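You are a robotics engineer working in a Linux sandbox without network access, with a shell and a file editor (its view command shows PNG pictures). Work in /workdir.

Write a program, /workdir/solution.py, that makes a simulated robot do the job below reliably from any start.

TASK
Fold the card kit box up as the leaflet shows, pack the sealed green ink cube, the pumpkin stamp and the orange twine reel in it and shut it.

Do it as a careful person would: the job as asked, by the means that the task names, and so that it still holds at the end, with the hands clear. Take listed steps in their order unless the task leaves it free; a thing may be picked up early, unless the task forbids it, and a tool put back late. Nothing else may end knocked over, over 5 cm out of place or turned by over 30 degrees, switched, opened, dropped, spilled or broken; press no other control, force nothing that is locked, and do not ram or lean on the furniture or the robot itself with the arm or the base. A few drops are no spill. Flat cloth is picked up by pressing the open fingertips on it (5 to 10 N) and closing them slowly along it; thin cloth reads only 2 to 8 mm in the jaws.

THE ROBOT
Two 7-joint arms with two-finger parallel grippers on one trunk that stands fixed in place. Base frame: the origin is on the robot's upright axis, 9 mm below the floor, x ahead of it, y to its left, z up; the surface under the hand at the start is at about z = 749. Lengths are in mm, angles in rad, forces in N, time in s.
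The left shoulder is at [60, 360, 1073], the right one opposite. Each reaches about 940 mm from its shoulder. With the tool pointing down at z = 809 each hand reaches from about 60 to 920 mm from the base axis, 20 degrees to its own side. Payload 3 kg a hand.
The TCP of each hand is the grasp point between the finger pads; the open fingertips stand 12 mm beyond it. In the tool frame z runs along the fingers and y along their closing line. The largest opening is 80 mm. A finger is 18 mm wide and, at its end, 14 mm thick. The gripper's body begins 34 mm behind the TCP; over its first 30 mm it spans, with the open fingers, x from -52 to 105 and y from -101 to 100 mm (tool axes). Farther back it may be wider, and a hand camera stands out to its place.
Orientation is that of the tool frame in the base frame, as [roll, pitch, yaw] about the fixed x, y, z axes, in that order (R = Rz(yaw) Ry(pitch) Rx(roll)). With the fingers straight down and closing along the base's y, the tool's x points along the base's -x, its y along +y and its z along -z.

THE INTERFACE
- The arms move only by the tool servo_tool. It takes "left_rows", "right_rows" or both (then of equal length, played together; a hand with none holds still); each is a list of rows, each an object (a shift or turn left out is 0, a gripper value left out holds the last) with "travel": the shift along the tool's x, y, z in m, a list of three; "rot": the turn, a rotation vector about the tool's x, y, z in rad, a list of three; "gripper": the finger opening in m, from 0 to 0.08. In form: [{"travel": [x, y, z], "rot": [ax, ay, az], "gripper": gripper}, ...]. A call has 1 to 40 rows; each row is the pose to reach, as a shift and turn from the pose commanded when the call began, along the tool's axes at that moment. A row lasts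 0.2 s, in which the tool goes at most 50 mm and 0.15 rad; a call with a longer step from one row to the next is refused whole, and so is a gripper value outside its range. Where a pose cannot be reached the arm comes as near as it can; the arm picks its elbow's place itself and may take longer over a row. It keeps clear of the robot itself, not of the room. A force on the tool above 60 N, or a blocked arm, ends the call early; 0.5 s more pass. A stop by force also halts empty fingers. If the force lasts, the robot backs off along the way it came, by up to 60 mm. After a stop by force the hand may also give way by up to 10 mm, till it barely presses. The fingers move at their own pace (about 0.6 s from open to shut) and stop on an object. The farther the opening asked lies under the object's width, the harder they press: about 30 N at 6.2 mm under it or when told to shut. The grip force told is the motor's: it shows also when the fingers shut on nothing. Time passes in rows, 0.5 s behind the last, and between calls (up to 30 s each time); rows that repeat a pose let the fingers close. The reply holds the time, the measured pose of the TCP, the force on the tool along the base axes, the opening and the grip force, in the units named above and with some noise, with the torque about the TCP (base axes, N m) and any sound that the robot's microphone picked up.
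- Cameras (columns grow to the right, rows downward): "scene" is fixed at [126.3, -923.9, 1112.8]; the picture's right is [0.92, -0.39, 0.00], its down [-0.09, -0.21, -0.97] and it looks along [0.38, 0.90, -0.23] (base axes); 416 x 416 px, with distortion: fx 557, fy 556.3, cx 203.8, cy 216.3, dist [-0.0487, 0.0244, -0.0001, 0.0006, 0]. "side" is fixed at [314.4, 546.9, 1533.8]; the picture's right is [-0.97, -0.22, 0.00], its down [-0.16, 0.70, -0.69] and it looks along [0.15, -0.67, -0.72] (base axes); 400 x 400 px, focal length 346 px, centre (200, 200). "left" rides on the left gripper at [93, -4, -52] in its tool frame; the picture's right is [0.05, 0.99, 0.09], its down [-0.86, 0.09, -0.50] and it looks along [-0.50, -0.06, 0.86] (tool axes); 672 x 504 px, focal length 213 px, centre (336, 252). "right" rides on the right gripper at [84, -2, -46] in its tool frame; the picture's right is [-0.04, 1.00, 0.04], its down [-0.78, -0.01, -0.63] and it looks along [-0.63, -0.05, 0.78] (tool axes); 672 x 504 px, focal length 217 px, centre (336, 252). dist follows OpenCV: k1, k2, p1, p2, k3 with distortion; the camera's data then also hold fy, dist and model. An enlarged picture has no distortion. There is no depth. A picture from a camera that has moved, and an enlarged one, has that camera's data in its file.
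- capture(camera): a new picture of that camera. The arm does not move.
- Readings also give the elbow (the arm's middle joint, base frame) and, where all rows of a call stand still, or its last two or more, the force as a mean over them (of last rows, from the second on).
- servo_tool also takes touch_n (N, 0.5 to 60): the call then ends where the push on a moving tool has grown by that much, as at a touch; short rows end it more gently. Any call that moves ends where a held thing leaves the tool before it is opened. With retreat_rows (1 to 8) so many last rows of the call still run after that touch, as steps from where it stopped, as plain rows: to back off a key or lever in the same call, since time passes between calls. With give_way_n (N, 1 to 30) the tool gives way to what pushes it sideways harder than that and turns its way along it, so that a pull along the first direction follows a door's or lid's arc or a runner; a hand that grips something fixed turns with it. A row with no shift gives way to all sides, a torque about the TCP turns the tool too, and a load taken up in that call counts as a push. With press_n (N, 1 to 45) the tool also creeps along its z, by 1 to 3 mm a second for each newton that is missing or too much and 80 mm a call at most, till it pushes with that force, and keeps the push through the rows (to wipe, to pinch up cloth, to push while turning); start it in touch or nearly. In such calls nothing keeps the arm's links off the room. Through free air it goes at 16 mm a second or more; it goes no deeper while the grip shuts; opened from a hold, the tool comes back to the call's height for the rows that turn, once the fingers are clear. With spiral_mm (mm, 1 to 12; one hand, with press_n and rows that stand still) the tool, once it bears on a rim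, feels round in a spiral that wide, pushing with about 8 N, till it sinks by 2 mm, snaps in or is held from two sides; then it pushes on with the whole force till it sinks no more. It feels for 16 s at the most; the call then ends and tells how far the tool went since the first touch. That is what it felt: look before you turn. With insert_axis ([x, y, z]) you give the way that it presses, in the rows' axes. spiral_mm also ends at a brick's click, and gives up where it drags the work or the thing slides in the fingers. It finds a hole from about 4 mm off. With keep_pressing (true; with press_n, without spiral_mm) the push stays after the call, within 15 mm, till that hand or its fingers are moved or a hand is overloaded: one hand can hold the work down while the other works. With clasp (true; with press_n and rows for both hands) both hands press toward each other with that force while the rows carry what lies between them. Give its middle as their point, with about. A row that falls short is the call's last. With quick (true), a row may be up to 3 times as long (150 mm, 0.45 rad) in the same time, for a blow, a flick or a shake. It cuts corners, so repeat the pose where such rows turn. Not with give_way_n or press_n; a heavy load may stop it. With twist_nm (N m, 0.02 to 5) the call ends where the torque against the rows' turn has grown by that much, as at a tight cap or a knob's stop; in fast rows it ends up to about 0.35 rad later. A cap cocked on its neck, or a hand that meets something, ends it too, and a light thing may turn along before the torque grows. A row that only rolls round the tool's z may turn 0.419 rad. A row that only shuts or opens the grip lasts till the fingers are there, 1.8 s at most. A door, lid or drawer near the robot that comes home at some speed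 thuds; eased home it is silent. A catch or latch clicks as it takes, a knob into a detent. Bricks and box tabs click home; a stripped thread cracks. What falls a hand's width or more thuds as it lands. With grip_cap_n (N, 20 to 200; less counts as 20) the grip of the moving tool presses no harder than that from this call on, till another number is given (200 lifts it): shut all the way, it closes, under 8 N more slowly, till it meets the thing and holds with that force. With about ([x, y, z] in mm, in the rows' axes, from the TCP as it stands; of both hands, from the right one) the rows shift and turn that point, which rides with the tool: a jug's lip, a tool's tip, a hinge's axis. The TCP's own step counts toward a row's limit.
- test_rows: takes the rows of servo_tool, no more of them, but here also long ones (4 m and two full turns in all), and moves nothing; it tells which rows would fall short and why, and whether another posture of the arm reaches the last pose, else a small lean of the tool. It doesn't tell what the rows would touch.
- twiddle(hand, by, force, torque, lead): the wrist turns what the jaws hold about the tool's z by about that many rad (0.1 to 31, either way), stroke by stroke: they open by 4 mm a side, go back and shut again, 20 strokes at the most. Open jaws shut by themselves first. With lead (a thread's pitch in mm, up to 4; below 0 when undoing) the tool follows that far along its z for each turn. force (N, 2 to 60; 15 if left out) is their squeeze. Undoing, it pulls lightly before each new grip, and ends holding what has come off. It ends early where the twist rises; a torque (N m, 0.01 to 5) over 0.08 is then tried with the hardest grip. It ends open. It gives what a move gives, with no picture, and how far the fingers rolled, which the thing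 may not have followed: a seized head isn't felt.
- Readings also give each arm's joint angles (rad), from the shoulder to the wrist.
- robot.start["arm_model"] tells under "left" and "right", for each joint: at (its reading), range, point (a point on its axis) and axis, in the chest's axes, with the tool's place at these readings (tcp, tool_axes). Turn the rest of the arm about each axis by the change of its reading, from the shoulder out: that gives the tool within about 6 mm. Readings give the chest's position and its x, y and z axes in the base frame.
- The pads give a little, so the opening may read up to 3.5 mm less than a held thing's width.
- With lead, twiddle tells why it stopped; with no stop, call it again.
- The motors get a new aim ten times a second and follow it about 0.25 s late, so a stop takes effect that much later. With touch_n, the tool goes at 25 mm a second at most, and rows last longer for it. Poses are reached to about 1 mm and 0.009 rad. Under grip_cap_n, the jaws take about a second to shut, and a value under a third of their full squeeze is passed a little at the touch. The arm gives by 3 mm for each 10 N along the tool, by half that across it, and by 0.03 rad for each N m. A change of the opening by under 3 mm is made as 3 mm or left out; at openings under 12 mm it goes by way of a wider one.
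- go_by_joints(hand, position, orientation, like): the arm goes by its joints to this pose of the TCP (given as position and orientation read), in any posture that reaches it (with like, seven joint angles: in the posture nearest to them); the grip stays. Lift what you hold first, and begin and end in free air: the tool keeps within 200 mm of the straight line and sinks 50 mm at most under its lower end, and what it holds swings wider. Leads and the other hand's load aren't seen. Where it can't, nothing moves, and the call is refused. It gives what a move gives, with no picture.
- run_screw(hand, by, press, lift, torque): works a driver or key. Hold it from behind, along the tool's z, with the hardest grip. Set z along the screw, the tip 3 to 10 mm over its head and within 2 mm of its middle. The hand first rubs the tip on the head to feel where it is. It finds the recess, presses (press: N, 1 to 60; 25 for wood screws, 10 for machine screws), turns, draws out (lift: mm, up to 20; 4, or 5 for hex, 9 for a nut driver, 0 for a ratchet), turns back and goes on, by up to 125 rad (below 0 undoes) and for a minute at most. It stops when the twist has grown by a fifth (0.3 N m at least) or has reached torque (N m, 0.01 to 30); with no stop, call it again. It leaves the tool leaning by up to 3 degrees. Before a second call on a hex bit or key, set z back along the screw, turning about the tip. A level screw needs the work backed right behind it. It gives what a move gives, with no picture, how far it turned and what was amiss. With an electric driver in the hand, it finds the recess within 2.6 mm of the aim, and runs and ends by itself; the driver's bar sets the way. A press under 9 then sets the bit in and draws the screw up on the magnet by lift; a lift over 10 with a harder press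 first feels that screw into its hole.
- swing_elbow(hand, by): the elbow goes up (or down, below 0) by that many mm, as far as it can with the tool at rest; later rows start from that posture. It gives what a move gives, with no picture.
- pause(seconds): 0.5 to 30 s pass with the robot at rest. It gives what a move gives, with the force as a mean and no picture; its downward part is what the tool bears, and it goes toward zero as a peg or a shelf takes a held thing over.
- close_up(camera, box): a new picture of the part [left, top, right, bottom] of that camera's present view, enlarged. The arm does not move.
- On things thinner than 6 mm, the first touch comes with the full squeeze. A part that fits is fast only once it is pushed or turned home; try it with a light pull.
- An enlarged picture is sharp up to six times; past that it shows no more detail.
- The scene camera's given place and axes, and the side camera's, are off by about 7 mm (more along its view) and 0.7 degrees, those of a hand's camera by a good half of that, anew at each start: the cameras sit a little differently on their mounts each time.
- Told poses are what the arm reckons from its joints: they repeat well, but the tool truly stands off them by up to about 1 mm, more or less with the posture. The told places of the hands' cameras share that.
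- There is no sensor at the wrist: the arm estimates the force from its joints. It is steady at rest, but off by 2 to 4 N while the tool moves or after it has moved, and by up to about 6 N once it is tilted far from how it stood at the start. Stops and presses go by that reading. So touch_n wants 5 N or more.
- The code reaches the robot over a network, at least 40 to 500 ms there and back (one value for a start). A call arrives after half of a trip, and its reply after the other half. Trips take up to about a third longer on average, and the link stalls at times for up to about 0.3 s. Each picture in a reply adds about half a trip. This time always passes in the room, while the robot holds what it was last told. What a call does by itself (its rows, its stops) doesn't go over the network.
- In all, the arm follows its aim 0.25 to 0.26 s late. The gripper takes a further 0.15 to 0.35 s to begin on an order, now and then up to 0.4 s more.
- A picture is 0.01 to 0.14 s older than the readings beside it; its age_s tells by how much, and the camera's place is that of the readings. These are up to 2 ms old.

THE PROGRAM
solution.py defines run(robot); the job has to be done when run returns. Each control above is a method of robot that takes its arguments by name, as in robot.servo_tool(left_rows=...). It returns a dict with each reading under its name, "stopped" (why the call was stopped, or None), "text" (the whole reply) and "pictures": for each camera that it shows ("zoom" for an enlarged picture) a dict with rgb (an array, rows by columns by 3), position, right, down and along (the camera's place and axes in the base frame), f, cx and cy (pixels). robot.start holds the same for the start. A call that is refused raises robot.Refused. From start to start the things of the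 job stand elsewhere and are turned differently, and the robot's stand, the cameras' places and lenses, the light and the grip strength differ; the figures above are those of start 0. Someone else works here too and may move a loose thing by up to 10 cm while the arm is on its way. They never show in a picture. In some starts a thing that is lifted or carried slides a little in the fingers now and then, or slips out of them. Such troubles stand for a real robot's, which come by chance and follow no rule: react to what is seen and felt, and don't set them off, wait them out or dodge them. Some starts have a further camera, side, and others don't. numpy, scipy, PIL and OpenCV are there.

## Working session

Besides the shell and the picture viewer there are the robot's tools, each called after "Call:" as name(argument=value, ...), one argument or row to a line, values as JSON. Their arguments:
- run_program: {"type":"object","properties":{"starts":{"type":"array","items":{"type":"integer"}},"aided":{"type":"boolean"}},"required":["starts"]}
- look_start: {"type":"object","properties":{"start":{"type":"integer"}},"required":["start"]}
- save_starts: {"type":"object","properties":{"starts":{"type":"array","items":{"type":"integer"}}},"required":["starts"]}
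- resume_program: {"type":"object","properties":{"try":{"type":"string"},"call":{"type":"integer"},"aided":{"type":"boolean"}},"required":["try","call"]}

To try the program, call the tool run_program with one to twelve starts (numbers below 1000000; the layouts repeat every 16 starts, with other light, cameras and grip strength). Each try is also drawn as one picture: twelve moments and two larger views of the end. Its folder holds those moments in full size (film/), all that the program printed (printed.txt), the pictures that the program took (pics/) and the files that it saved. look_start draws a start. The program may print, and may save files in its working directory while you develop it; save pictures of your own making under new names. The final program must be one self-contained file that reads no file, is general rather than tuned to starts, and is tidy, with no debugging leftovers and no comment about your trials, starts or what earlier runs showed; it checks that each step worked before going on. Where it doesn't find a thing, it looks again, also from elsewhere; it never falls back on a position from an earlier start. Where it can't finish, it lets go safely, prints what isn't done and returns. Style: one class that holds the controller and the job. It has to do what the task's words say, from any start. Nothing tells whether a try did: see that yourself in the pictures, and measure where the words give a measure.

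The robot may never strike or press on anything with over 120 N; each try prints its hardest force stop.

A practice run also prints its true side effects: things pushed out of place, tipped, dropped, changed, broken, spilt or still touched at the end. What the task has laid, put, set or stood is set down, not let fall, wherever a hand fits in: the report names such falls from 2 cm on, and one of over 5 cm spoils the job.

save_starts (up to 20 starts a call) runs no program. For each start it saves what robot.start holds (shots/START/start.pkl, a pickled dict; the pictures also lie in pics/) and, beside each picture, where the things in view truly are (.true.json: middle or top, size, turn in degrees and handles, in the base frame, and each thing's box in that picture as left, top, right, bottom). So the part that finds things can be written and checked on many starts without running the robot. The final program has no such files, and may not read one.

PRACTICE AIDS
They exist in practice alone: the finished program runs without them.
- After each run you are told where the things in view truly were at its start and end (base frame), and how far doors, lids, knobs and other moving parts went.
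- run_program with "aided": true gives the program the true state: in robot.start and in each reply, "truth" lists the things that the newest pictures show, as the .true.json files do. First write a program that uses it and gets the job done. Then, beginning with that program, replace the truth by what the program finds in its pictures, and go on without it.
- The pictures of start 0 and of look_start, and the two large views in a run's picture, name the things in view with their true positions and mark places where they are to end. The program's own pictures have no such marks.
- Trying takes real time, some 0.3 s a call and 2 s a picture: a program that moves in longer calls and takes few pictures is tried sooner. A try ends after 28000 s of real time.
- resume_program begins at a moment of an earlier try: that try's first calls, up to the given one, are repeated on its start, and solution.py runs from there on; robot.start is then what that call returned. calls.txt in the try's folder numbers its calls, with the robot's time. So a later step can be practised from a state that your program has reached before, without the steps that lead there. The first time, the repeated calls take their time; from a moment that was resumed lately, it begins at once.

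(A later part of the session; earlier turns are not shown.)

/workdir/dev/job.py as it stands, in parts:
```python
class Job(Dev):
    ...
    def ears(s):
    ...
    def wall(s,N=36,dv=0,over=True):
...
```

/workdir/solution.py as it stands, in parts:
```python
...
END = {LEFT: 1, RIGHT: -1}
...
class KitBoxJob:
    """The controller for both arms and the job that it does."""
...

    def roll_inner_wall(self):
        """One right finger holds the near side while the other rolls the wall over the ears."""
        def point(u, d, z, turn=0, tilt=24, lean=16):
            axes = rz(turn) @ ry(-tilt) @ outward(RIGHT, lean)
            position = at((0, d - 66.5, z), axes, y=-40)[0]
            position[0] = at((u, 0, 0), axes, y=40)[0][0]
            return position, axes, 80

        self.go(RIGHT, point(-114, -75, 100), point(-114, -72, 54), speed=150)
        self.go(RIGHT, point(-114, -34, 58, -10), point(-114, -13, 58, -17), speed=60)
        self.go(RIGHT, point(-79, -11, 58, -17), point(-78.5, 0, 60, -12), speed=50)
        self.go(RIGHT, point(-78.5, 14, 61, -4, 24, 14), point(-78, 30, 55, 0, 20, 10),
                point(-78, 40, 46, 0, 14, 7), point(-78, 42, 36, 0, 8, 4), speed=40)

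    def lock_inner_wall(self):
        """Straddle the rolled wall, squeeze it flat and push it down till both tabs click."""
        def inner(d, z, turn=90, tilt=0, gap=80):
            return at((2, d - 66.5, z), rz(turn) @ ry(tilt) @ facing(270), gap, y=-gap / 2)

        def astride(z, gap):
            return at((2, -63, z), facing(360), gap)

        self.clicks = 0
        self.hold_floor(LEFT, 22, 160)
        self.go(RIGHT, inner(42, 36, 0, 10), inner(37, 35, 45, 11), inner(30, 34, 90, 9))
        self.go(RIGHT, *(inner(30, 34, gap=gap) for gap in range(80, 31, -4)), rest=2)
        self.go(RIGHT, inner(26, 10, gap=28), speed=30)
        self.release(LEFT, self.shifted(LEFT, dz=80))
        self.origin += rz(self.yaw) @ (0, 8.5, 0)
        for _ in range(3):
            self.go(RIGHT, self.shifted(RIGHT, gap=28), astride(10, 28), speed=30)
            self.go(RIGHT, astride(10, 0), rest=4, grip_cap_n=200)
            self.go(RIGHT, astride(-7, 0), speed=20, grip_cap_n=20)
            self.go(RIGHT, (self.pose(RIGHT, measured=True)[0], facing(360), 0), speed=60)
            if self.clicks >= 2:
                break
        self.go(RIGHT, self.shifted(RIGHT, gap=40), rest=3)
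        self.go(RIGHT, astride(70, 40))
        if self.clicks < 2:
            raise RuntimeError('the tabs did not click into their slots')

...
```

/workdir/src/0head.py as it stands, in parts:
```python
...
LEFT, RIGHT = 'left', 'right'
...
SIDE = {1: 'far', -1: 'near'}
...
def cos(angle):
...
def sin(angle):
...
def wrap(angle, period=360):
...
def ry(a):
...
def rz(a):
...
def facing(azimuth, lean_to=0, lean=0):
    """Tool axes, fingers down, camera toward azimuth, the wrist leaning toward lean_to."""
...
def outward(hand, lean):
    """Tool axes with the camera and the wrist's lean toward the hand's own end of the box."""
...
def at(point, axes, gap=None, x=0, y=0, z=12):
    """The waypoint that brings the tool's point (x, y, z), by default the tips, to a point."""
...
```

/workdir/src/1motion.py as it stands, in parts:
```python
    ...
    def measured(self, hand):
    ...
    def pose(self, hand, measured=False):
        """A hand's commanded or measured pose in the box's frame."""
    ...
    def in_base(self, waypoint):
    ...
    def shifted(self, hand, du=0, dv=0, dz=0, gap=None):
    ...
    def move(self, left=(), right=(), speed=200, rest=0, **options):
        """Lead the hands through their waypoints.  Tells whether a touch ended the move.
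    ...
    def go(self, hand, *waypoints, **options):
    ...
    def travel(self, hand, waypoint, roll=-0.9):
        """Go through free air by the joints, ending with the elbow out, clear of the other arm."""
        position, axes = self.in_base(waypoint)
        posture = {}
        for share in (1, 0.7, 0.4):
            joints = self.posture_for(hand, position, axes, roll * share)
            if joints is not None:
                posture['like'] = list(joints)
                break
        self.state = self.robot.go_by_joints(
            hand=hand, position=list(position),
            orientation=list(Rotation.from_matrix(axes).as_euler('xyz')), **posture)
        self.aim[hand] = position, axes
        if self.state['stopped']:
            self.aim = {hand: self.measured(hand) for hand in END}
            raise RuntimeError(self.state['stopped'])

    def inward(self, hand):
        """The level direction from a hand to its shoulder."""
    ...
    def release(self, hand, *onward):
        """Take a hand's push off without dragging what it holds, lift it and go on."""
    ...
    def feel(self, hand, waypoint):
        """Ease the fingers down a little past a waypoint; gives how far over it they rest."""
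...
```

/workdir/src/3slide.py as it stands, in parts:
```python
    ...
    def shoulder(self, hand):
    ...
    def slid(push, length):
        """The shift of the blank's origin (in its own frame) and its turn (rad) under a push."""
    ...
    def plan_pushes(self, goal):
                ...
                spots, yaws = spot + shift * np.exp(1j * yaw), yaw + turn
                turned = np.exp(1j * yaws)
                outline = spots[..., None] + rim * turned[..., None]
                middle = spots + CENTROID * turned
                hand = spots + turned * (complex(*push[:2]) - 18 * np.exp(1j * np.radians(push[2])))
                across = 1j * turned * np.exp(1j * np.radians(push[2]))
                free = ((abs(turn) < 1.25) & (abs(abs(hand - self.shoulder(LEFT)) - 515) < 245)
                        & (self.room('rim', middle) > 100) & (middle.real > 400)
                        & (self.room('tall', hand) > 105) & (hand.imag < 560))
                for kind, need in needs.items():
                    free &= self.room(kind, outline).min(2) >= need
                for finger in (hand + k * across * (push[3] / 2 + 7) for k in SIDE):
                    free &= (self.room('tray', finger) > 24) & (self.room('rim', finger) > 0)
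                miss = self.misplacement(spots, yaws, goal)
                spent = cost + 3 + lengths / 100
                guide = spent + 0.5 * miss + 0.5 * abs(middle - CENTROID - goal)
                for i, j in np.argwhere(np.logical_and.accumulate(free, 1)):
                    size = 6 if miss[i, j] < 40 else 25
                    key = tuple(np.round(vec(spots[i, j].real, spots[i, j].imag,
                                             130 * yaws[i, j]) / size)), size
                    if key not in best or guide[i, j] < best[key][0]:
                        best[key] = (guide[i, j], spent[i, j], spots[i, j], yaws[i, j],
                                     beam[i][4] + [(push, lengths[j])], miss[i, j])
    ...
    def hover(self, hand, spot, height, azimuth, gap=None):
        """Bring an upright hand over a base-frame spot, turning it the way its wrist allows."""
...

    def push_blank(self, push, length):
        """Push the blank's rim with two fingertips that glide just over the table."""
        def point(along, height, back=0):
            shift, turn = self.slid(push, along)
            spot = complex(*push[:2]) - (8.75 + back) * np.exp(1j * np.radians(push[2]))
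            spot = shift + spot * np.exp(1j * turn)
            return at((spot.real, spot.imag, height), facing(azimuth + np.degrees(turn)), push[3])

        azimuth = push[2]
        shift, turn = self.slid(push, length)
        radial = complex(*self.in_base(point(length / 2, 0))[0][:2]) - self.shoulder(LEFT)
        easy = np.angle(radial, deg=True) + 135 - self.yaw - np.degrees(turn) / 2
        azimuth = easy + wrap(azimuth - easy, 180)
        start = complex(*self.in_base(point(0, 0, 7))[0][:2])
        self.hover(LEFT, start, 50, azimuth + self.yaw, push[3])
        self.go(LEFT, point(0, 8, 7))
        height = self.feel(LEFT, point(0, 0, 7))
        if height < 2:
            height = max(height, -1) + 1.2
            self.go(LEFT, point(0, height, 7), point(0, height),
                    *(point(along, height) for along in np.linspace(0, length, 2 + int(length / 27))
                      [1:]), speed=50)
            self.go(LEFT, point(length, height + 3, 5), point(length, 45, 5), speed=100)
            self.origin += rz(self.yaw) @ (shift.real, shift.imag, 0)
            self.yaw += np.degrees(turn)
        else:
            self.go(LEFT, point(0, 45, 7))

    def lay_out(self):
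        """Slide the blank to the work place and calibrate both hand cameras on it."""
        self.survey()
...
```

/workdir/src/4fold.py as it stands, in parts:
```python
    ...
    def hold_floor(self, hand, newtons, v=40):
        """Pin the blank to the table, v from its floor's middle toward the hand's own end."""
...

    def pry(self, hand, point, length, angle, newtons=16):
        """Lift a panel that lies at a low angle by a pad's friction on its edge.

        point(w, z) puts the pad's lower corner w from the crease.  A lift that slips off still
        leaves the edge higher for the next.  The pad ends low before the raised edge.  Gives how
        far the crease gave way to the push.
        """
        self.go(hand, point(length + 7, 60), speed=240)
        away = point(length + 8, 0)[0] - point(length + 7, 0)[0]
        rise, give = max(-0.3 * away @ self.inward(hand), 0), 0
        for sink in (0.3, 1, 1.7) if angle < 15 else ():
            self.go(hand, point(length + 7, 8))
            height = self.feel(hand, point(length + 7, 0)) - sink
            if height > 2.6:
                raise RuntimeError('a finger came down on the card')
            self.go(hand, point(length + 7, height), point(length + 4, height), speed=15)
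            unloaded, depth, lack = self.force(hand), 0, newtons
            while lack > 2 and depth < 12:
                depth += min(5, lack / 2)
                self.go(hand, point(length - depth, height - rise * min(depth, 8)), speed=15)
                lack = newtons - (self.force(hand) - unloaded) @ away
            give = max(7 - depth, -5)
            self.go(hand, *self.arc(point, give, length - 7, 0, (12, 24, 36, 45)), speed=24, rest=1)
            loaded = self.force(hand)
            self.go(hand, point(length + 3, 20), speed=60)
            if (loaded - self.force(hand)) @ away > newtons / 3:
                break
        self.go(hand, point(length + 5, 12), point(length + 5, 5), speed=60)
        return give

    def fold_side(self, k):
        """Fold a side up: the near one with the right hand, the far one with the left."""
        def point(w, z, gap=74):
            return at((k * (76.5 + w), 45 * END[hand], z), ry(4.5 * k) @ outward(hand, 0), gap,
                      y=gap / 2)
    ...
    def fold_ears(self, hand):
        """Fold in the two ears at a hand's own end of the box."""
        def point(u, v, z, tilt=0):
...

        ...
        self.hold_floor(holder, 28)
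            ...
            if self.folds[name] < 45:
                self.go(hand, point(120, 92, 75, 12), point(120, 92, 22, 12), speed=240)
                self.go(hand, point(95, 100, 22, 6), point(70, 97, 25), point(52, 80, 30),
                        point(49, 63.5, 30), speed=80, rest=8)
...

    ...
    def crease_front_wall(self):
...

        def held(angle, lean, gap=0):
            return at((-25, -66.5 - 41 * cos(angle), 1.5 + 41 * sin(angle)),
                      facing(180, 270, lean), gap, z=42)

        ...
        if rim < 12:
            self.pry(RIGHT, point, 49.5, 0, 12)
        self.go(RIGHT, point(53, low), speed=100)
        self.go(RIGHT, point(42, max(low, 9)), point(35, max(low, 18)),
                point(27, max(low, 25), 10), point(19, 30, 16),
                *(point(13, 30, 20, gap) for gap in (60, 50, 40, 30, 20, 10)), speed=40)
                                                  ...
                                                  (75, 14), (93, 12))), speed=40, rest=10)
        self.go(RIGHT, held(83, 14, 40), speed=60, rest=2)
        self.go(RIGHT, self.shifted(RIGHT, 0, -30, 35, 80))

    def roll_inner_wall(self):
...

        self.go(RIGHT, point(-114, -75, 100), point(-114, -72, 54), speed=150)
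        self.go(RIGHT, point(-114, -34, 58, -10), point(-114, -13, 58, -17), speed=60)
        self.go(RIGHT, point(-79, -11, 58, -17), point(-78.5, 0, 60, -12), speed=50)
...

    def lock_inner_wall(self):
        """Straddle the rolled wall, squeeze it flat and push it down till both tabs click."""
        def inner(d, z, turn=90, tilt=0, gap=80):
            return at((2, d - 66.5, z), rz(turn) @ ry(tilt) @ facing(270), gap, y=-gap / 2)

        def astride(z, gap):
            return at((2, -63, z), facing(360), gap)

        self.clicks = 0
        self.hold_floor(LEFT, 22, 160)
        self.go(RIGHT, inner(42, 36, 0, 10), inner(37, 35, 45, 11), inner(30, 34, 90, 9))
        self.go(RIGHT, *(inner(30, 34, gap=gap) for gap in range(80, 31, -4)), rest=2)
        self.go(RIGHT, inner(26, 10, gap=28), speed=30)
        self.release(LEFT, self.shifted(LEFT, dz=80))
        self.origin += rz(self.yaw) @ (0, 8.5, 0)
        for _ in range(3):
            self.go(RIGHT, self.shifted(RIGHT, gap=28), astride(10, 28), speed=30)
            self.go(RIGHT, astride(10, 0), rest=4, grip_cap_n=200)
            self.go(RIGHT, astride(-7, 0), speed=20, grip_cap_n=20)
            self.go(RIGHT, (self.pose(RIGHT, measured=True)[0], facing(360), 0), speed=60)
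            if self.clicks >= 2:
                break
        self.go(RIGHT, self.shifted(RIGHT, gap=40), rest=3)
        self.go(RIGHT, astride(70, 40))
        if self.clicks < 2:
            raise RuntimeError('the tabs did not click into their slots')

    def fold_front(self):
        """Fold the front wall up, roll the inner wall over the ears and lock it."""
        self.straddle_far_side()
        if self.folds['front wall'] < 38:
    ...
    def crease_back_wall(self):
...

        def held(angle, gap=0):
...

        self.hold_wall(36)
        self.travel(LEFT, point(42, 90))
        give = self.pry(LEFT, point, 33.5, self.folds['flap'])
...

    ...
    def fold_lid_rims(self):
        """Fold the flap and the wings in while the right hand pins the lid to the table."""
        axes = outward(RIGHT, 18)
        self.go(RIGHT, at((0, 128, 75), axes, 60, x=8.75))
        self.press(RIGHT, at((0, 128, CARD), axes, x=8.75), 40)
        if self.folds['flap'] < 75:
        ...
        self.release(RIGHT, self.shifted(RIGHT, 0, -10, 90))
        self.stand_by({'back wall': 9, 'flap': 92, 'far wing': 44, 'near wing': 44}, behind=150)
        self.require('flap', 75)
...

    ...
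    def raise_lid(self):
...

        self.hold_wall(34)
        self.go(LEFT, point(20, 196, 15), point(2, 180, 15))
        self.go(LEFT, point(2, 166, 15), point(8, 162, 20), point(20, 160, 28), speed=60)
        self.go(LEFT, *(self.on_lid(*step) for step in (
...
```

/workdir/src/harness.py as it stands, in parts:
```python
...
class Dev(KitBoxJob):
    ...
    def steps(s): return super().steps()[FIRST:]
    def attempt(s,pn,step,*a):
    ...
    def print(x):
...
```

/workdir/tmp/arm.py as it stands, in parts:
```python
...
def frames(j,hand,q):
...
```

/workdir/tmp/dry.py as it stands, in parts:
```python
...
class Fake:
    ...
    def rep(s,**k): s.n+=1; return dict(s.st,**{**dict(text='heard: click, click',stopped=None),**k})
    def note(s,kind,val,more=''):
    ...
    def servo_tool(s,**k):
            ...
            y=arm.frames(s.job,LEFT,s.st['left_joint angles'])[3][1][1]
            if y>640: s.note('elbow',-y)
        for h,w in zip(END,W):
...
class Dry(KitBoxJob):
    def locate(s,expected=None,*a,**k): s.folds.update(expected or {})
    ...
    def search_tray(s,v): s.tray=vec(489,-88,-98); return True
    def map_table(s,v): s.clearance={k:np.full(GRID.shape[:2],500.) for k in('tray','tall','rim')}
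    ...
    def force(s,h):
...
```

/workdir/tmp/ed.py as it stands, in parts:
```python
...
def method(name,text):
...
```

View /workdir/tmp/a.png

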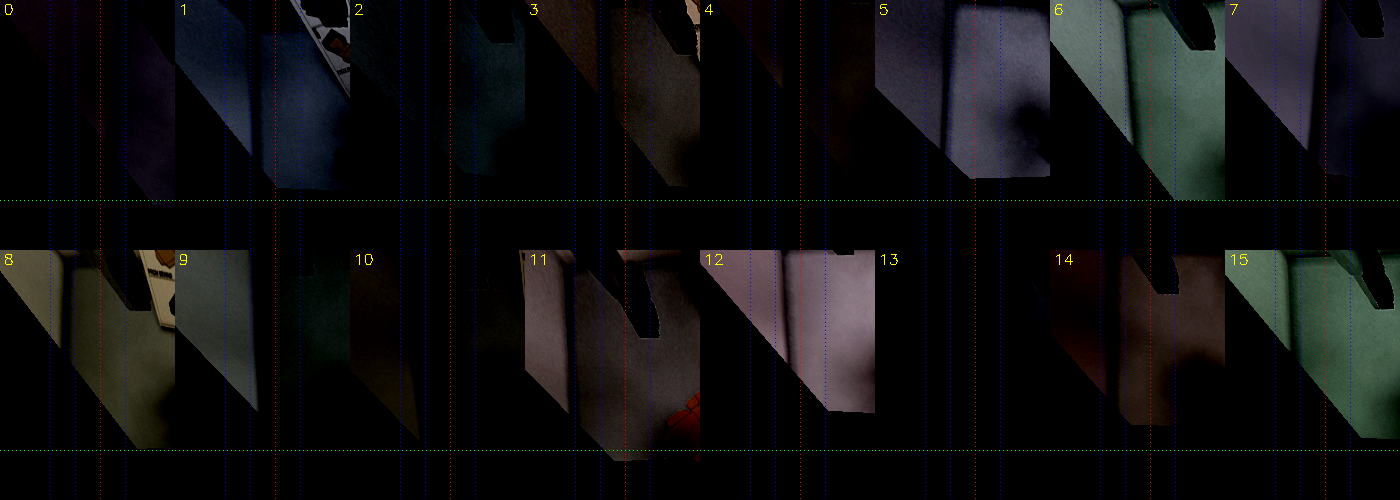

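```bash
cd /workdir && cat > tmp/t20.py <<'E'
import dry as D,sys,numpy as np,arm
from dry import *
from multiprocessing import Pool
def one(a):
    x,y,roll=a
    class J(D.Dry):
        def travel(s,hand,w,roll_=None,**k): return super().travel(hand,w,roll=roll if hand==LEFT else -0.9)
        def stand_by(s,expected=None,behind=235):
            lo={LEFT: at((0, behind, 150), outward(LEFT, 0), 80),RIGHT: at((0, -75, 120), outward(RIGHT, 5), 80)}
            s.move(**{h:[p] for h,p in lo.items()})
            for h,p in lo.items():
                if abs(s.state[h+'_joint angles'][4]-(roll if h==LEFT else -.95))>.3: s.travel(h,p)
            s.locate(expected)
    class F(D.Fake):
        def servo_tool(s,**k):
            r=super().servo_tool(**k); s.note('elbow',-arm.frames(s.job,LEFT,s.st['left_joint angles'])[3][1][1]); return r
    D.LIM=200
    r=F(); r.job=j=J(r); j.goal=complex(x,y)
    j.origin[:2]=x,y; j.search_tray(0); j.map_table(0); j.travel(LEFT,at((0,235,150),facing(90))); j.travel(RIGHT,at((0,-75,120),facing(270))); r.M={}
    for st in j.steps()[1:10]+j.steps()[13:]: j.attempt(*st[1:])
    names=list(dict.fromkeys(k[0] for k in r.M))
    return f'{x},{y},{roll}: '+' '.join(f"{n[:9]}:{-r.M[n,'elbow'][0]}/{r.M.get((n,'arms'),[999])[0]}{'!' if (n,'reach') in r.M else ''}" for n in names)
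if __name__=='__main__':
    with Pool(6) as p: print('\n'.join(p.map(one,[(x,y,r) for x,y in((525,130),(470,175),(525,220),(525,310)) for r in(-.9,-.6,-.3)])))
E
cd tmp && nproc && time python3 t20.py
```

```text
2
525,130,-0.9: fold_side:540/43 fold_ears:531/77 straddle_:497/86 crease_fr:480/115 pull_far_:477/162 roll_inne:477/59 release:500/57 lock_inne:540/83 play:507/163 tuck_back:512/93 crease_ba:568/136 fold_lid_:624/48 raise_lid:663/153 lower_lid:554/-5 tuck_flap:560/82
525,130,-0.6: fold_side:471/43 fold_ears:486/77 straddle_:464/86 crease_fr:445/115 pull_far_:442/162 roll_inne:442/49 release:469/49 lock_inne:505/72 play:456/163 tuck_back:487/93 crease_ba:510/136 fold_lid_:578/44 raise_lid:607/153 lower_lid:521/-6 tuck_flap:523/82
525,130,-0.3: fold_side:435/41 fold_ears:469/77 straddle_:453/86 crease_fr:435/109 pull_far_:432/156 roll_inne:432/41 release:458/41 lock_inne:492/66 play:435/163 tuck_back:479/93 crease_ba:466/136 fold_lid_:505/21 raise_lid:547/152 lower_lid:498/-4 tuck_flap:491/82
470,175,-0.9: fold_side:538/43 fold_ears:525/77 straddle_:481/86 crease_fr:455/111 pull_far_:449/158 roll_inne:449/43 release:485/43 lock_inne:517/64 play:479/161 tuck_back:555/94 crease_ba:575/137 fold_lid_:628/49 raise_lid:663/153 lower_lid:570/-7 tuck_flap:563/82
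470,175,-0.6: fold_side:468/33 fold_ears:468/-33 straddle_:442/61 crease_fr:427/68 pull_far_:425/114 roll_inne:425/0 release:448/0 lock_inne:474/32 play:433/131 tuck_back:433/14 crease_ba:528/112 fold_lid_:588/42 raise_lid:605/153 lower_lid:549/-5 tuck_flap:526/82
470,175,-0.3: fold_side:437/-52 fold_ears:459/-33 straddle_:229/-9 crease_fr:190/26 pull_far_:191/57 roll_inne:191/-16 release:228/-16 lock_inne:277/19 play:430/60 tuck_back:430/14 crease_ba:494/127 fold_lid_:421/-43 raise_lid:396/124 lower_lid:397/-15 tuck_flap:396/16
525,220,-0.9: fold_side:557/42 fold_ears:562/77 straddle_:546/86 crease_fr:535/112 pull_far_:534/160 roll_inne:534/45 release:549/44 lock_inne:580/65 play:527/162 tuck_back:553/94 crease_ba:596/137 fold_lid_:643/45! raise_lid:670/153 lower_lid:588/-7 tuck_flap:602/82
525,220,-0.6: fold_side:501/30 fold_ears:520/77 straddle_:510/79 crease_fr:499/91 pull_far_:498/138 roll_inne:498/24 release:515/23 lock_inne:544/48 play:475/149 tuck_back:526/94 crease_ba:547/127 fold_lid_:606/35! raise_lid:645/153 lower_lid:564/-11 tuck_flap:566/82
525,220,-0.3: fold_side:467/12 fold_ears:498/77 straddle_:494/70 crease_fr:485/80 pull_far_:484/126 roll_inne:484/12 release:500/12 lock_inne:529/39 play:451/140 tuck_back:514/94 crease_ba:503/133 fold_lid_:546/15! raise_lid:574/128 lower_lid:539/-7 tuck_flap:533/82
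525,310,-0.9: fold_side:593/25 fold_ears:591/77 straddle_:590/77 crease_fr:588/88 pull_far_:589/135 roll_inne:589/21 release:593/20 lock_inne:616/44 play:556/144 tuck_back:591/94 crease_ba:622/137 fold_lid_:657/82! raise_lid:674/154 lower_lid:619/13! tuck_flap:633/82
525,310,-0.6: fold_side:538/2 fold_ears:548/72 straddle_:551/58 crease_fr:551/67 pull_far_:551/113 roll_inne:551/-1 release:556/-1 lock_inne:581/26 play:506/127 tuck_back:560/93 crease_ba:577/109 fold_lid_:629/74! raise_lid:654/142 lower_lid:596/12! tuck_flap:601/82
525,310,-0.3: fold_side:493/-23 fold_ears:516/50 straddle_:521/37 crease_fr:521/44 pull_far_:522/90 roll_inne:522/-22 release:524/-22 lock_inne:550/10 play:469/109 tuck_back:534/81 crease_ba:534/115 fold_lid_:581/59! raise_lid:597/113 lower_lid:564/19! tuck_flap:560/82
real	0m28.956s
user	0m56.659s
sys	0m0.382s
```

```bash
cd /workdir && for r in 072_start19 072_start21 073_start16 073_start17 073_start20 073_start22 073_start24 073_start26 074_start24 074_start28; do echo "$r: $(sed -n '/^# 5/,/^~/p' runs/$r/log.txt | grep -E '^[0-9]+ .*(wt|iw)=' | sed -E 's/.* F(\[[^]]*\]).*\|/\1/; s/ (Rs|Ls|Rfe|Lfe|bw|Rbe|Lbe)=-?[0-9]+//g; s/ box.*//' | tr '\n' ';' | cut -c1-330)"; done
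```

```text
072_start19: [-2 -8 0] fw=2 wt=2;[-2 -10 3] fw=-0 wt=28 iw=18;[0 -1 2] wt=10 iw=4;[1 -1 0] fw=5 wt=51 iw=13;[-7 -11 0] fw=91 wt=9 iw=-9;[0 0 1] fw=58 wt=23 iw=-0;
072_start21: [-1 -7 -1] fw=2 wt=2 iw=2;[1 -9 3] wt=29 iw=16;[1 1 1] wt=10 iw=3;[1 -3 1] fw=4 wt=54 iw=10;[-1 -3 0] wt=56;[2 -2 -1] fw=56 wt=24 iw=-3;[2 -1 0] fw=45 wt=29 iw=0;[1 0 2] wt=31;
073_start16: [ 0 -10 -2] wt=4 iw=4;[2 -1 -1] wt=1 iw=1;[-2 -12 6] wt=18 iw=28;[-1 1 0] wt=4 iw=10;[1 -1 -1] fw=2 wt=15 iw=61;[-1 -7 -1] iw=57;[-1 1 -2] fw=3 wt=18 iw=31;
073_start17: [-1 -14 -1] wt=2;[ 1 -10 4] wt=25 iw=23;[1 -1 1] wt=9 iw=8;[3 -4 1] fw=2 wt=50 iw=18;[1 -2 0] fw=4 wt=37 iw=8;
073_start20: [-3 -12 1] fw=2 wt=2 iw=2;[-3 -12 6] fw=-0 wt=22 iw=27;[-1 0 1] wt=7 iw=10;[-1 -4 2] fw=4 wt=23 iw=47;[-3 -9 2] iw=43;[-2 -5 -1] fw=53 wt=18 iw=18;[-2 0 -1] fw=44 iw=22;[2 1 0] fw=42 wt=20 iw=25;[-1 -1 -1] fw=28 wt=18;
073_start22: [-4 -12 2] wt=3 iw=3;[-2 1 2] wt=1;[-3 -8 6] wt=18 iw=34;[-2 1 3] wt=5 iw=13;[-1 -3 6] fw=3 wt=15 iw=55;[-1 -4 0] fw=42 wt=21 iw=20;[-2 -2 0] fw=34 iw=26;[-2 0 2] fw=23 wt=23;
073_start24: [-2 -11 -1] wt=3 iw=3;[-2 1 -1] wt=1 iw=1;[-2 -7 1] fw=3 wt=29 iw=15;[-1 0 0] fw=1 wt=11 iw=2;[-1 -1 0] fw=4 wt=44 iw=23;[-5 -3 2] wt=45;[-6 -5 1] fw=88 wt=10 iw=-10;[-2 0 0] fw=58 wt=21 iw=0;
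073_start26: [-1 -9 2] fw=2 wt=2 iw=2;[-1 -5 1] fw=8 wt=25 iw=15;[-1 2 1] fw=0 wt=9 iw=3;[0 0 0] fw=9 wt=47 iw=11;[2 2 1] wt=48 iw=13;[-3 -3 -8] fw=88 wt=5 iw=-8;[-1 0 1] fw=58 wt=21 iw=1;
074_start24: [-5 -14 6] wt=15 iw=31;[-1 0 0] wt=1 iw=10;[-1 1 0] fw=26 wt=9 iw=19;[0 5 1] fw=21 wt=14 iw=32;[-2 -4 -10] fw=84 wt=-2 iw=-7;[-1 -1 0] fw=55 wt=4 iw=4;
074_start28: [0 1 0] iw=3;[0 -4 3] wt=15 iw=40;[-1 0 1] wt=1 iw=17;[2 -3 2] fw=7 wt=11 iw=53;[-1 -3 0] fw=8 iw=51;[-1 -2 -4] fw=87 wt=-2 iw=-6;[0 0 2] fw=60 wt=2 iw=12;
```

```bash
cd /workdir && cat tmp/ed.py && cat > tmp/e.py <<'E'
from ed import *
method('pry', '''    def pry(self, hand, point, length, angle, newtons=16):
        """Lift a panel that lies at a low angle by a pad's friction on its edge.

        point(w, z) puts the pad's lower corner w from the crease.  A short lift leaves the edge
        higher on the pad for the full one, after which the pad ends low before the raised edge.
        Gives how far the crease gave way to the push.
        """
        self.go(hand, point(length + 7, 60), speed=240)
        away = point(length + 8, 0)[0] - point(length + 7, 0)[0]
        rise, give = max(-0.3 * away @ self.inward(hand), 0), 0
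        for sink in (0.3, 1, 1.7) if angle < 15 else ():
            self.go(hand, point(length + 7, 8))
            height = self.feel(hand, point(length + 7, 0)) - sink
            if height > 2.6:
                raise RuntimeError('a finger came down on the card')
            self.go(hand, point(length + 7, height), point(length + 4, height), speed=15)
            unloaded, depth, lack = self.force(hand), 0, newtons
            while lack > 2 and depth < 12:
                depth += min(5, lack / 2)
                seat = point(length - depth, height - rise * min(depth, 8))
                self.go(hand, seat, speed=15)
                lack = newtons - (self.force(hand) - unloaded) @ away
            give = max(7 - depth, -5)
            self.go(hand, point(length - depth - 1, 9), point(length + give + 2, 9),
                    point(length + give + 2, height + sink), seat, speed=14)
            self.go(hand, *(point(give + (length - 7) * cos(a), length * sin(a))
                            for a in (12, 24, 36, 48)), speed=24, rest=1)
            loaded = self.force(hand)
            self.go(hand, point(length + 3, 20), speed=60)
            if (loaded - self.force(hand)) @ away > newtons / 4:
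                break
        self.go(hand, point(length + 5, 12), point(length + 5, 5), speed=60)
        return give
''')
rep('''                self.go(hand, point(120, 92, 75, 12), point(120, 92, 22, 12), speed=240)
''','''                outside = 103 + 40 * cos(self.folds[f'{SIDE[k]} side'])
                self.go(hand, point(outside, 92, 75, 12), point(outside, 92, 22, 12), speed=240)
''')
rep('''-66.5 - 41 * cos(angle), 1.5 + 41 * sin(angle))''','''-66.5 - 40 * cos(angle), 1.5 + 40 * sin(angle))''')
rep('self.pry(RIGHT, point, 49.5, 0, 12)','self.pry(RIGHT, point, 49.5, 0, 11)')
rep('''point(42, max(low, 9)), point(35, max(low, 18)),
                point(27, max(low, 25), 10), point(19, 30, 16),''','''point(42, max(low, 11)), point(35, max(low, 21)),
                point(27, 29, 10), point(19, 32, 16),''')
rep('''        self.go(RIGHT, held(83, 14, 40), speed=60, rest=2)
        self.go(RIGHT, self.shifted(RIGHT, 0, -30, 35, 80))
''','''        self.go(RIGHT, held(75, 14), held(60, 17), speed=40)
        self.go(RIGHT, held(60, 17, 40), rest=2)
        self.go(RIGHT, self.shifted(RIGHT, 0, -15, 40, 80))
''')
rep('''point(-114, -75, 100), point(-114, -72, 54), speed=150)
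        self.go(RIGHT, point(-114, -34, 58, -10),''','''point(-114, -90, 100), point(-114, -90, 54), speed=150)
        self.go(RIGHT, point(-114, -72, 54), point(-114, -34, 58, -10),
               ''')
method('lock_inner_wall','''    def lock_inner_wall(self):
        """Straddle the rolled wall, squeeze it flat and push it down till both tabs click.

        Where the pads' friction is not enough, the hand leans till its palm pushes as well.
        """
        def inner(d, z, turn=90, tilt=0, gap=80):
            return at((2, d - 66.5, z), rz(turn) @ ry(tilt) @ facing(270), gap, y=-gap / 2)

        def astride(z, gap):
            return at((0.8 * lean - 7, -63, z), facing(360, 180, lean), gap, x=-8.75)

        self.clicks = 0
        self.hold_floor(LEFT, 22, 160)
        self.go(RIGHT, inner(42, 36, 0, 10), inner(37, 35, 45, 11), inner(30, 34, 90, 9))
        self.go(RIGHT, *(inner(30, 34, gap=gap) for gap in range(80, 31, -4)), rest=2)
        self.go(RIGHT, inner(26, 10, gap=28), speed=30)
        self.release(LEFT, self.shifted(LEFT, dz=80))
        self.origin += rz(self.yaw) @ (0, 8.5, 0)
        for lean, high, low in ((0, 10, -7), (24, 12, -9), (26, 13, -11)):
            self.go(RIGHT, self.shifted(RIGHT, gap=28), astride(high, 28), speed=30)
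            self.go(RIGHT, astride(high, 0), rest=4, grip_cap_n=200)
            self.go(RIGHT, astride(low, 0), speed=10, grip_cap_n=20)
            self.go(RIGHT, (*self.pose(RIGHT, measured=True), 0), speed=60)
            if self.clicks >= 2:
                break
        self.go(RIGHT, self.shifted(RIGHT, gap=80), rest=3)
        self.go(RIGHT, astride(70, 80))
        if self.clicks < 2:
            raise RuntimeError('the tabs did not click into their slots')
''')
method('stand_by','''    def stand_by(self, expected=None, behind=(0, 235)):
        """Lift the hands to their look-outs before and behind the box, and look at it."""
        lookouts = {LEFT: at((*behind, 150), outward(LEFT, 0), 80),
                    RIGHT: at((0, -75, 120), outward(RIGHT, 5), 80)}
        self.move(**{hand: [point] for hand, point in lookouts.items()}, speed=240)
        for hand, point in lookouts.items():
            self.aim[hand] = self.measured(hand)
            if not -1.3 < self.state[f'{hand}_joint angles'][4] < -0.6:
                self.travel(hand, point)
        self.locate(expected)
''')
rep('''        self.stand_by({'back wall': 9, 'flap': 92, 'far wing': 44, 'near wing': 44}, behind=150)''','''        self.stand_by({'back wall': 9, 'flap': 92, 'far wing': 44, 'near wing': 44}, (-70, 150))''')
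rep('''        axes = outward(RIGHT, 18)
        self.go(RIGHT, at((0, 128, 75)''','''        axes = outward(RIGHT, 18)
        self.travel(LEFT, self.shifted(LEFT), roll=-0.5)
        self.go(RIGHT, at((0, 128, 75)''')
rep('''        self.go(LEFT, point(20, 196, 15), point(2, 180, 15))
''','''        self.travel(LEFT, point(20, 196, 15), roll=-0.5)
        self.go(LEFT, point(2, 180, 15))
''')
rep("self.travel(LEFT, point(42, 90))","self.travel(LEFT, point(42, 90), roll=-0.75)")
rep('''        """Go through free air by the joints, ending with the elbow out, clear of the other arm."""''','''        """Go through free air by the joints, ending with the forearm rolled so far (rad).

        More roll puts the elbow out and the wrist clear of the other arm; less of it keeps the
        elbow off the room's wall.
        """''')
rep("(hand.imag < 560))","(hand.imag < 615))")
rep("spent = cost + 3 + lengths / 100","spent = cost + 3 + lengths / 100 + np.maximum(hand.imag[:, :1] - 530, 0) / 10")
method('push_blank','''    def push_blank(self, push, length):
        """Push the blank's rim with two fingertips that glide just over the table."""
        def point(along, height, back=0):
            shift, turn = self.slid(push, along)
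            spot = complex(*push[:2]) - (8.75 + back) * np.exp(1j * np.radians(push[2]))
            spot = shift + spot * np.exp(1j * turn)
            return at((spot.real, spot.imag, height), facing(azimuth + np.degrees(turn)), push[3])

        azimuth = push[2]
        radial = complex(*self.in_base(point(length / 2, 0))[0][:2]) - self.shoulder(LEFT)
        easy = np.degrees(np.angle(radial) - self.slid(push, length / 2)[1]) + 135 - self.yaw
        azimuth = easy + wrap(azimuth - easy, 180)
        start = complex(*self.in_base(point(0, 0, 7))[0][:2])
        self.hover(LEFT, start, 50, azimuth + self.yaw, push[3])
        self.go(LEFT, point(0, 8, 7))
        height = max(self.feel(LEFT, point(0, 0, 7)), -1) + 1.3
        if height > 3.3:
            self.go(LEFT, point(0, 45, 7))
            return
        self.go(LEFT, point(0, height, 7), point(0, height, 4), speed=25)
        height -= np.clip(self.pose(LEFT, measured=True)[0][2] - 12 - height, -1, 1)
        way = np.linspace(0, length, 2 + int(length / 24))
        if self.go(LEFT, *(point(along, height) for along in way), speed=25, touch_n=15):
            length = min(range(int(length)), key=lambda along:
                         np.linalg.norm(point(along, height)[0] - self.pose(LEFT)[0]))
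        self.go(LEFT, point(length, height + 3, 5), point(length, 45, 5), speed=100)
        shift, turn = self.slid(push, length)
        self.origin += rz(self.yaw) @ (shift.real, shift.imag, 0)
        self.yaw += np.degrees(turn)
''')
E
cd tmp && python3 e.py && cd .. && sed -i 's/if y>640/if y>585/' tmp/dry.py && ./mk last=9 && cd tmp && python3 dry.py 500 220 1 9
```

```text
import glob
def rep(a,b,n=1):
    fs=[f for f in glob.glob('/workdir/src/*.py') if a in open(f).read()]
    c=sum(open(f).read().count(a) for f in fs)
    assert c==n,(c,a[:80])
    for f in fs: s=open(f).read(); open(f,'w').write(s.replace(a,b))
def method(name,text):
    import re
    for f in glob.glob('/workdir/src/[0-8]*.py'):
        s=open(f).read(); m=re.search(r'^    def '+name+r'\(.*?(?=^    (?:def |@|# ---)|^\S|\Z)',s,re.S|re.M)
        if m: open(f,'w').write(s[:m.start()]+(text.strip('\n')+'\n\n' if text else '')+s[m.end():]); return
    raise KeyError(name)
dry 525,130: 769 s, 435 calls; lay_out:774 noik 0 left; roll_inner_wall:939 hands 3 ; release:311 hands 1 ; fold_lid_rims:1089 hands 2 ; raise_lid:1116 elbow -624 ; lower_lid:1279 arms -5 j6-j7
dry 500,220: 565 s, 310 calls; roll_inner_wall:939 hands 2 ; release:311 hands 1 ; fold_lid_rims:1089 hands 3 ; raise_lid:1119 elbow -635 
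```

```bash
cd /workdir && sed -i 's/point(20, 196, 15), roll=-0.5/point(20, 196, 15), roll=-0.2/' src/4fold.py && ./mk last=5 fails=0 from=074_start16:5 && (cd tmp; python3 dry.py 500 220 1 9; python3 dry.py 470 175 1 9) && cat >> solution.py <<'E'
def ff(s):
    s.aim={h:s.measured(h) for h in END}; s.lock_inner_wall()
KitBoxJob.fold_front=ff
E
```

```text
dry 525,130: 769 s, 435 calls; lay_out:774 noik 0 left; roll_inner_wall:939 hands 3 ; release:311 hands 1 ; fold_lid_rims:1089 hands 2 ; raise_lid:1116 elbow -597 ; lower_lid:1279 arms -5 j6-j7
resume 074_start16 call 161
dry 500,220: 565 s, 310 calls; roll_inner_wall:939 hands 2 ; release:311 hands 1 ; fold_lid_rims:1089 hands 3 ; raise_lid:1119 elbow -599 
dry 470,175: 565 s, 310 calls; roll_inner_wall:939 hands 2 ; release:313 hands 1 ; fold_lid_rims:1089 hands 3 ; raise_lid:1119 elbow -603 
```

Call:
resume_program(
  try="074_start16",
  call=189,
  aided=true,
)

```text
start 16: the program ran to its end; ended at 374 s after 25 calls; force stops 0; side effects: none; picture: runs/075_start16/film.png
truly, at the start (base frame, mm): card kit box middle [541.0, -25.0, 750.0], turned 88.0 degrees; sealed green ink cube middle [331.0, -232.0, 762.0], turned -106.0 degrees; card kit box inside top [539.0, -25.0, 752.0], turned 88.0 degrees; pumpkin stamp middle [395.0, -218.0, 765.0], turned 114.0 degrees; orange twine reel middle [465.0, -275.0, 766.0], turned -67.0 degrees; kit goods tray middle [404.0, -236.0, 754.0], turned 66.0 degrees; card kit box right lid wing middle [372.0, 68.0, 750.0], turned to 0.0 degrees (shut 90.0, open 0.0); card kit box right back ear middle [458.0, 75.0, 750.0], turned to 0.0 degrees (shut 90.0, open 0.0); card kit box lid middle [372.0, -19.0, 750.0], turned to -0.0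 degrees (shut 90.0, open 0.0); card kit box back wall middle [454.0, -22.0, 750.0], turned to -0.0 degrees (shut 90.0, open 0.0); card kit box left side middle [537.0, -122.0, 750.0], turned to 0.0 degrees (shut 90.0, open 0.0); card kit box left back ear middle [451.0, -119.0, 750.0], turned to 0.0 degrees (shut 90.0, open 0.0); card kit box lid flap middle [294.0, -16.0, 750.0], turned to 0.0 degrees (shut 90.0, open 0.0); card kit box right side middle [544.0, 72.0, 750.0], turned to 0.0 degrees (shut 90.0, open 0.0); card kit box left front ear middle [626.0, -126.0, 750.0], turned to -0.0 degrees (shut 90.0, open 0.0); card kit box left lid wing middle [366.0, -106.0, 750.0], turned to 0.0 degrees (shut 90.0, open 0.0)
truly, at the end (base frame, mm): card kit box middle [532.0, 147.0, 750.0], turned 1.0 degrees; sealed green ink cube middle [331.0, -232.0, 762.0], turned -106.0 degrees; card kit box inside top [532.0, 149.0, 752.0], turned 1.0 degrees; pumpkin stamp middle [395.0, -218.0, 765.0], turned 114.0 degrees; orange twine reel middle [465.0, -275.0, 766.0], turned -67.0 degrees; card kit box wall top middle [533.0, 84.0, 792.0], turned to 71.8 degrees (shut 90.0, open 0.0); card kit box inner wall middle [533.0, 88.0, 773.0], turned to 106.7 degrees (shut 90.0, open 0.0); card kit box front wall middle [533.0, 81.0, 771.0], turned to 89.7 degrees (shut 90.0, open 0.0); card kit box right front ear middle [584.0, 85.0, 771.0], turned to 89.5 degrees (shut 90.0, open 0.0); card kit box left front ear middle [481.0, 83.0, 771.0], turned to 89.5 degrees (shut 90.0, open 0.0); card kit box lid middle [530.0, 317.0, 750.0], turned to 0.0 degrees (shut 90.0, open 0.0); card kit box back wall middle [531.0, 235.0, 750.0], turned to -0.0 degrees (shut 90.0, open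 0.0); card kit box left back ear middle [474.0, 222.0, 771.0], turned to 57.3 degrees (shut 90.0, open 0.0); card kit box right side middle [609.0, 148.0, 771.0], turned to 88.1 degrees (shut 90.0, open 0.0); card kit box left lid wing middle [443.0, 318.0, 750.0], turned to 1.4 degrees (shut 90.0, open 0.0); card kit box left side middle [455.0, 146.0, 771.0], turned to 88.1 degrees (shut 90.0, open 0.0)
truly, parts that move: card kit box right lid wing turns from 90 (shut) to 0 (open) degrees: 0 at the start, 0 to 0.1 on the way, 0.1 at the end; card kit box right back ear turns from 90 (shut) to 0 (open) degrees: 0 at the start, 0 to 110.6 on the way, 58.4 at the end; card kit box lid turns from 90 (shut) to 0 (open) degrees: -0 at the start, -0.7 to 0.1 on the way, 0 at the end; card kit box back wall turns from 90 (shut) to 0 (open) degrees: -0 at the start, -1.7 to 0.4 on the way, -0 at the end; card kit box left side turns from 90 (shut) to 0 (open) degrees: 0 at the start, 0 to 113.5 on the way, 88.1 at the end; card kit box left back ear turns from 90 (shut) to 0 (open) degrees: 0 at the start, 0 to 108.3 on the way, 57.3 at the end; card kit box lid flap turns from 90 (shut) to 0 (open) degrees: 0 at the start, 0 to 0.1 on the way, 0.1 at the end; card kit box right side turns from 90 (shut) to 0 (open) degrees: 0 at the start, 0 to 116.5 on the way, 88.1 at the end
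ff: the tabs did not click into their slots
```

```bash
cd /workdir && grep -A30 -m1 '^199' runs/075_start16/log.txt | cut -c1-150; grep -i -c click runs/075_start16/calls.txt
```

```text
0
```

```bash
cd /workdir && tail -22 runs/075_start16/log.txt | cut -c1-150
```

```text
164 press:301 l[ 0. 162.2 16.2] F[0 4 20] g60.0 w-1.1 |
165 lock_inner_wall:955 H21 r[ 1.6 -73.4 52.6] F[-2 6 1] g80.0 w-1.2 | fw=85 wt=68
166 lock_inner_wall:956 H21 r[ 2.3 -54. 45.7] F[-2 -2 3] g32.0 w-1.3 | Rs=85 fw=87 iw=56
167 lock_inner_wall:957 H22 r[ 1.8 -55.3 21.5] F[0 3 2] g28.5 w-1.3 | Ls=86 wt=64 iw=89
168 release:311 l[-0.3 161.9 24.1] F[-2 1 1] g60.0 w-1.1 | wt=62 box[524 139 750 0 0]
169 release:313 l[-2.6 162.1 88.1] F[-3 0 -2] g60.0 w-0.9 |
170 lock_inner_wall:961 r[ 1.3 -64.3 20.5] F[1 0 0] g28.2 w-1.3 |
171 lock_inner_wall:962 r[ 1. -63.6 20.8] F[0 0 0] g9.0 w-1.3 | Rs=88 fw=90 wt=64 iw=116 box[523 149 756 -1 1]
172 lock_inner_wall:963 r[ 1.3 -63.4 14.9] F[-4 -6 24] g9.0 w-1.3 | box[523 149 750 -1 0]
173 lock_inner_wall:964 r[ 1.1 -63.8 14.8] F[1 0 2] g9.2 w-1.3 |
174 lock_inner_wall:961 r[14.7 -63.6 26.9] F[-1 1 6] g28.2 w-1.7 | Rs=86 fw=88 wt=50 iw=99 box[534 140 759 0 6]
175 lock_inner_wall:962 r[14.1 -64.1 27.6] F[-2 -4 6] g18.8 w-1.7 | iw=114 bw=-2 box[531 145 763 2 8]
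176 lock_inner_wall:963 r[16.5 -62. 19.] F[4 -3 32] g9.8 w-1.6 | Rs=88 fw=90 wt=64 bw=0 box[531 150 751 3 0]
177 lock_inner_wall:964 r[16.1 -62.6 19.4] F[1 1 4] g9.8 w-1.6 | wt=66
178 lock_inner_wall:961 r[16.3 -63.9 27.7] F[0 0 3] g28.0 w-1.7 | wt=60 iw=97 box[535 144 754 -2 3]
179 lock_inner_wall:962 r[16.5 -64.4 28.2] F[0 -1 5] g9.2 w-1.7 | iw=118 box[532 148 754 1 3]
180 lock_inner_wall:963 r[17.8 -64. 22.9] F[ 2 -10 46] g9.5 w-1.7 | Ls=88 wt=71 iw=109 box[532 148 750 1 0]
181 lock_inner_wall:964 r[17.3 -64.6 23.3] F[1 2 4] g9.5 w-1.7 | wt=74 iw=106
182 lock_inner_wall:967 r[17.1 -65. 24.] F[0 0 4] g80.0 w-1.7 | wt=72
183 lock_inner_wall:968 r[15.9 -63.9 83.2] F[0 0 -1] g80.0 w-1.6 |
! ff: the tabs did not click into their slots
# end t374 elbow562
```

```bash
cd /workdir && tail -4 runs/075_start16/calls.txt | cut -c1-300; ls runs/075_start16/film runs/075_start16/pics; cat tmp/hand.py
```

```text
211 373.8 s servo_tool
212 373.9 s capture
213 374.1 s capture
214 374.3 s capture
runs/075_start16/film:
00_0s.png
01_25s.png
02_45s.png
03_72s.png
04_96s.png
05_124s.png
06_150s.png
07_187s.png
08_223s.png
09_280s.png
10_328s.png
11_374s.png

runs/075_start16/pics:
250_scene.json
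250_scene.png
251_left.json
251_left.png
252_right.json
252_right.png
import numpy as np
from scipy.spatial import cKDTree
def box(x0,x1,y0,y1,z0,z1,st=5):
    g=[np.linspace(a,b,max(2,int(abs(b-a)/st)+1)) for a,b in((x0,x1),(y0,y1),(z0,z1))]
    P=np.stack(np.meshgrid(*g,indexing='ij'),-1); m=np.ones(P.shape[:3],bool); m[1:-1,1:-1,1:-1]=0; return P[m]
palm=box(-1,1,-100,100,-98,-34); palm[:,0]*=20+11*(-34-palm[:,2])/64
a,z=np.meshgrid(np.radians(np.arange(0,360,8)),np.arange(-267,-99,6.))
blk=box(-52,-31,-17,17,-100,-55); side=box(0,0,-100,100,-100,-55); side[:,0]=-52+21*np.clip((abs(side[:,1])-17)/83,0,1)
HAND=np.vstack([palm,blk,side,box(72,105,-25,25,-68,-35),np.c_[44*np.cos(a.ravel()),44*np.sin(a.ravel()),z.ravel()],box(-9,9,-55,55,-34,12,9)])
TREE=cKDTree(HAND)
def gap(p,R,q,S):
    return TREE.query((HAND@R.T+p-q)@S,distance_upper_bound=30)[0].min()
```

```bash
cd /workdir && cat > tmp/e.py <<'E'
from ed import *
method('roll_inner_wall','''    def roll_inner_wall(self):
        """One right finger holds the near side while the other rolls the wall over the ears.

        On its way it irons the wall's top flat, so that both of the top's creases get bent.
        """
        def point(u, d, z, turn=0, tilt=24, lean=16):
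            axes = rz(turn) @ ry(-tilt) @ outward(RIGHT, lean)
            position = at((0, d - 66.5, z), axes, y=-40)[0]
            position[0] = at((u, 0, 0), axes, y=40)[0][0]
            return position, axes, 80

        self.go(RIGHT, point(-114, -90, 100), point(-114, -90, 54), speed=150)
        self.go(RIGHT, point(-114, -72, 54), point(-114, -34, 57, -10), point(-114, -13, 57, -17),
                speed=60)
        self.go(RIGHT, point(-79, -11, 57, -17), point(-78.5, 0, 56, -12), speed=50)
        self.go(RIGHT, point(-78.5, 7, 52, -9, 22, 15), point(-78, 12, 45, -6, 18, 11),
                point(-78, 15, 37, -4, 14, 8), speed=25, rest=5)
        self.go(RIGHT, point(-78, 26, 38, 0, 11, 6), point(-78, 42, 36, 0, 8, 4), speed=30)
''')
rep('''        """Straddle the rolled wall, squeeze it flat and push it down till both tabs click.

        Where the pads' friction is not enough, the hand leans till its palm pushes as well.
        """''','''        """Straddle the rolled wall, squeeze it flat and push it down till both tabs click."""''')
rep("at((0.8 * lean - 7, -63, z), facing(360, 180, lean), gap, x=-8.75)","at((2, -63, z), facing(360), gap)")
rep('''        for lean, high, low in ((0, 10, -7), (24, 12, -9), (26, 13, -11)):
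            self.go(RIGHT, self.shifted(RIGHT, gap=28), astride(high, 28), speed=30)
            self.go(RIGHT, astride(high, 0), rest=4, grip_cap_n=200)
            self.go(RIGHT, astride(low, 0), speed=10, grip_cap_n=20)
''','''        for high, low, grip in ((10, -7, 20), (14, -9, 28), (14, -11, 36)):
            self.go(RIGHT, self.shifted(RIGHT, gap=28), astride(high, 28), speed=30)
            self.go(RIGHT, astride(high, 0), rest=4, grip_cap_n=200)
            self.go(RIGHT, astride(low, 0), speed=12, grip_cap_n=grip)
''')
E
cd tmp && python3 e.py && cd .. && ./mk last=5 fails=0 from=074_start16:5 && cat >> solution.py <<'E'
def ff(s):
    s.aim={h:s.measured(h) for h in END}; s.roll_inner_wall(); s.aim[LEFT]=(s.aim[LEFT][0]-(0,0,13),s.aim[LEFT][1]); s.release(LEFT, s.shifted(LEFT, 10, 10, 70)); s.aim[LEFT]=s.measured(LEFT); s.lock_inner_wall()
KitBoxJob.fold_front=ff
E
```

```text
dry 525,130: 771 s, 436 calls; lay_out:774 noik 0 left; roll_inner_wall:944 hands 3 ; release:311 hands 1 ; fold_lid_rims:1090 hands 2 ; raise_lid:1117 elbow -597 ; lower_lid:1280 arms -5 j6-j7
resume 074_start16 call 161
```

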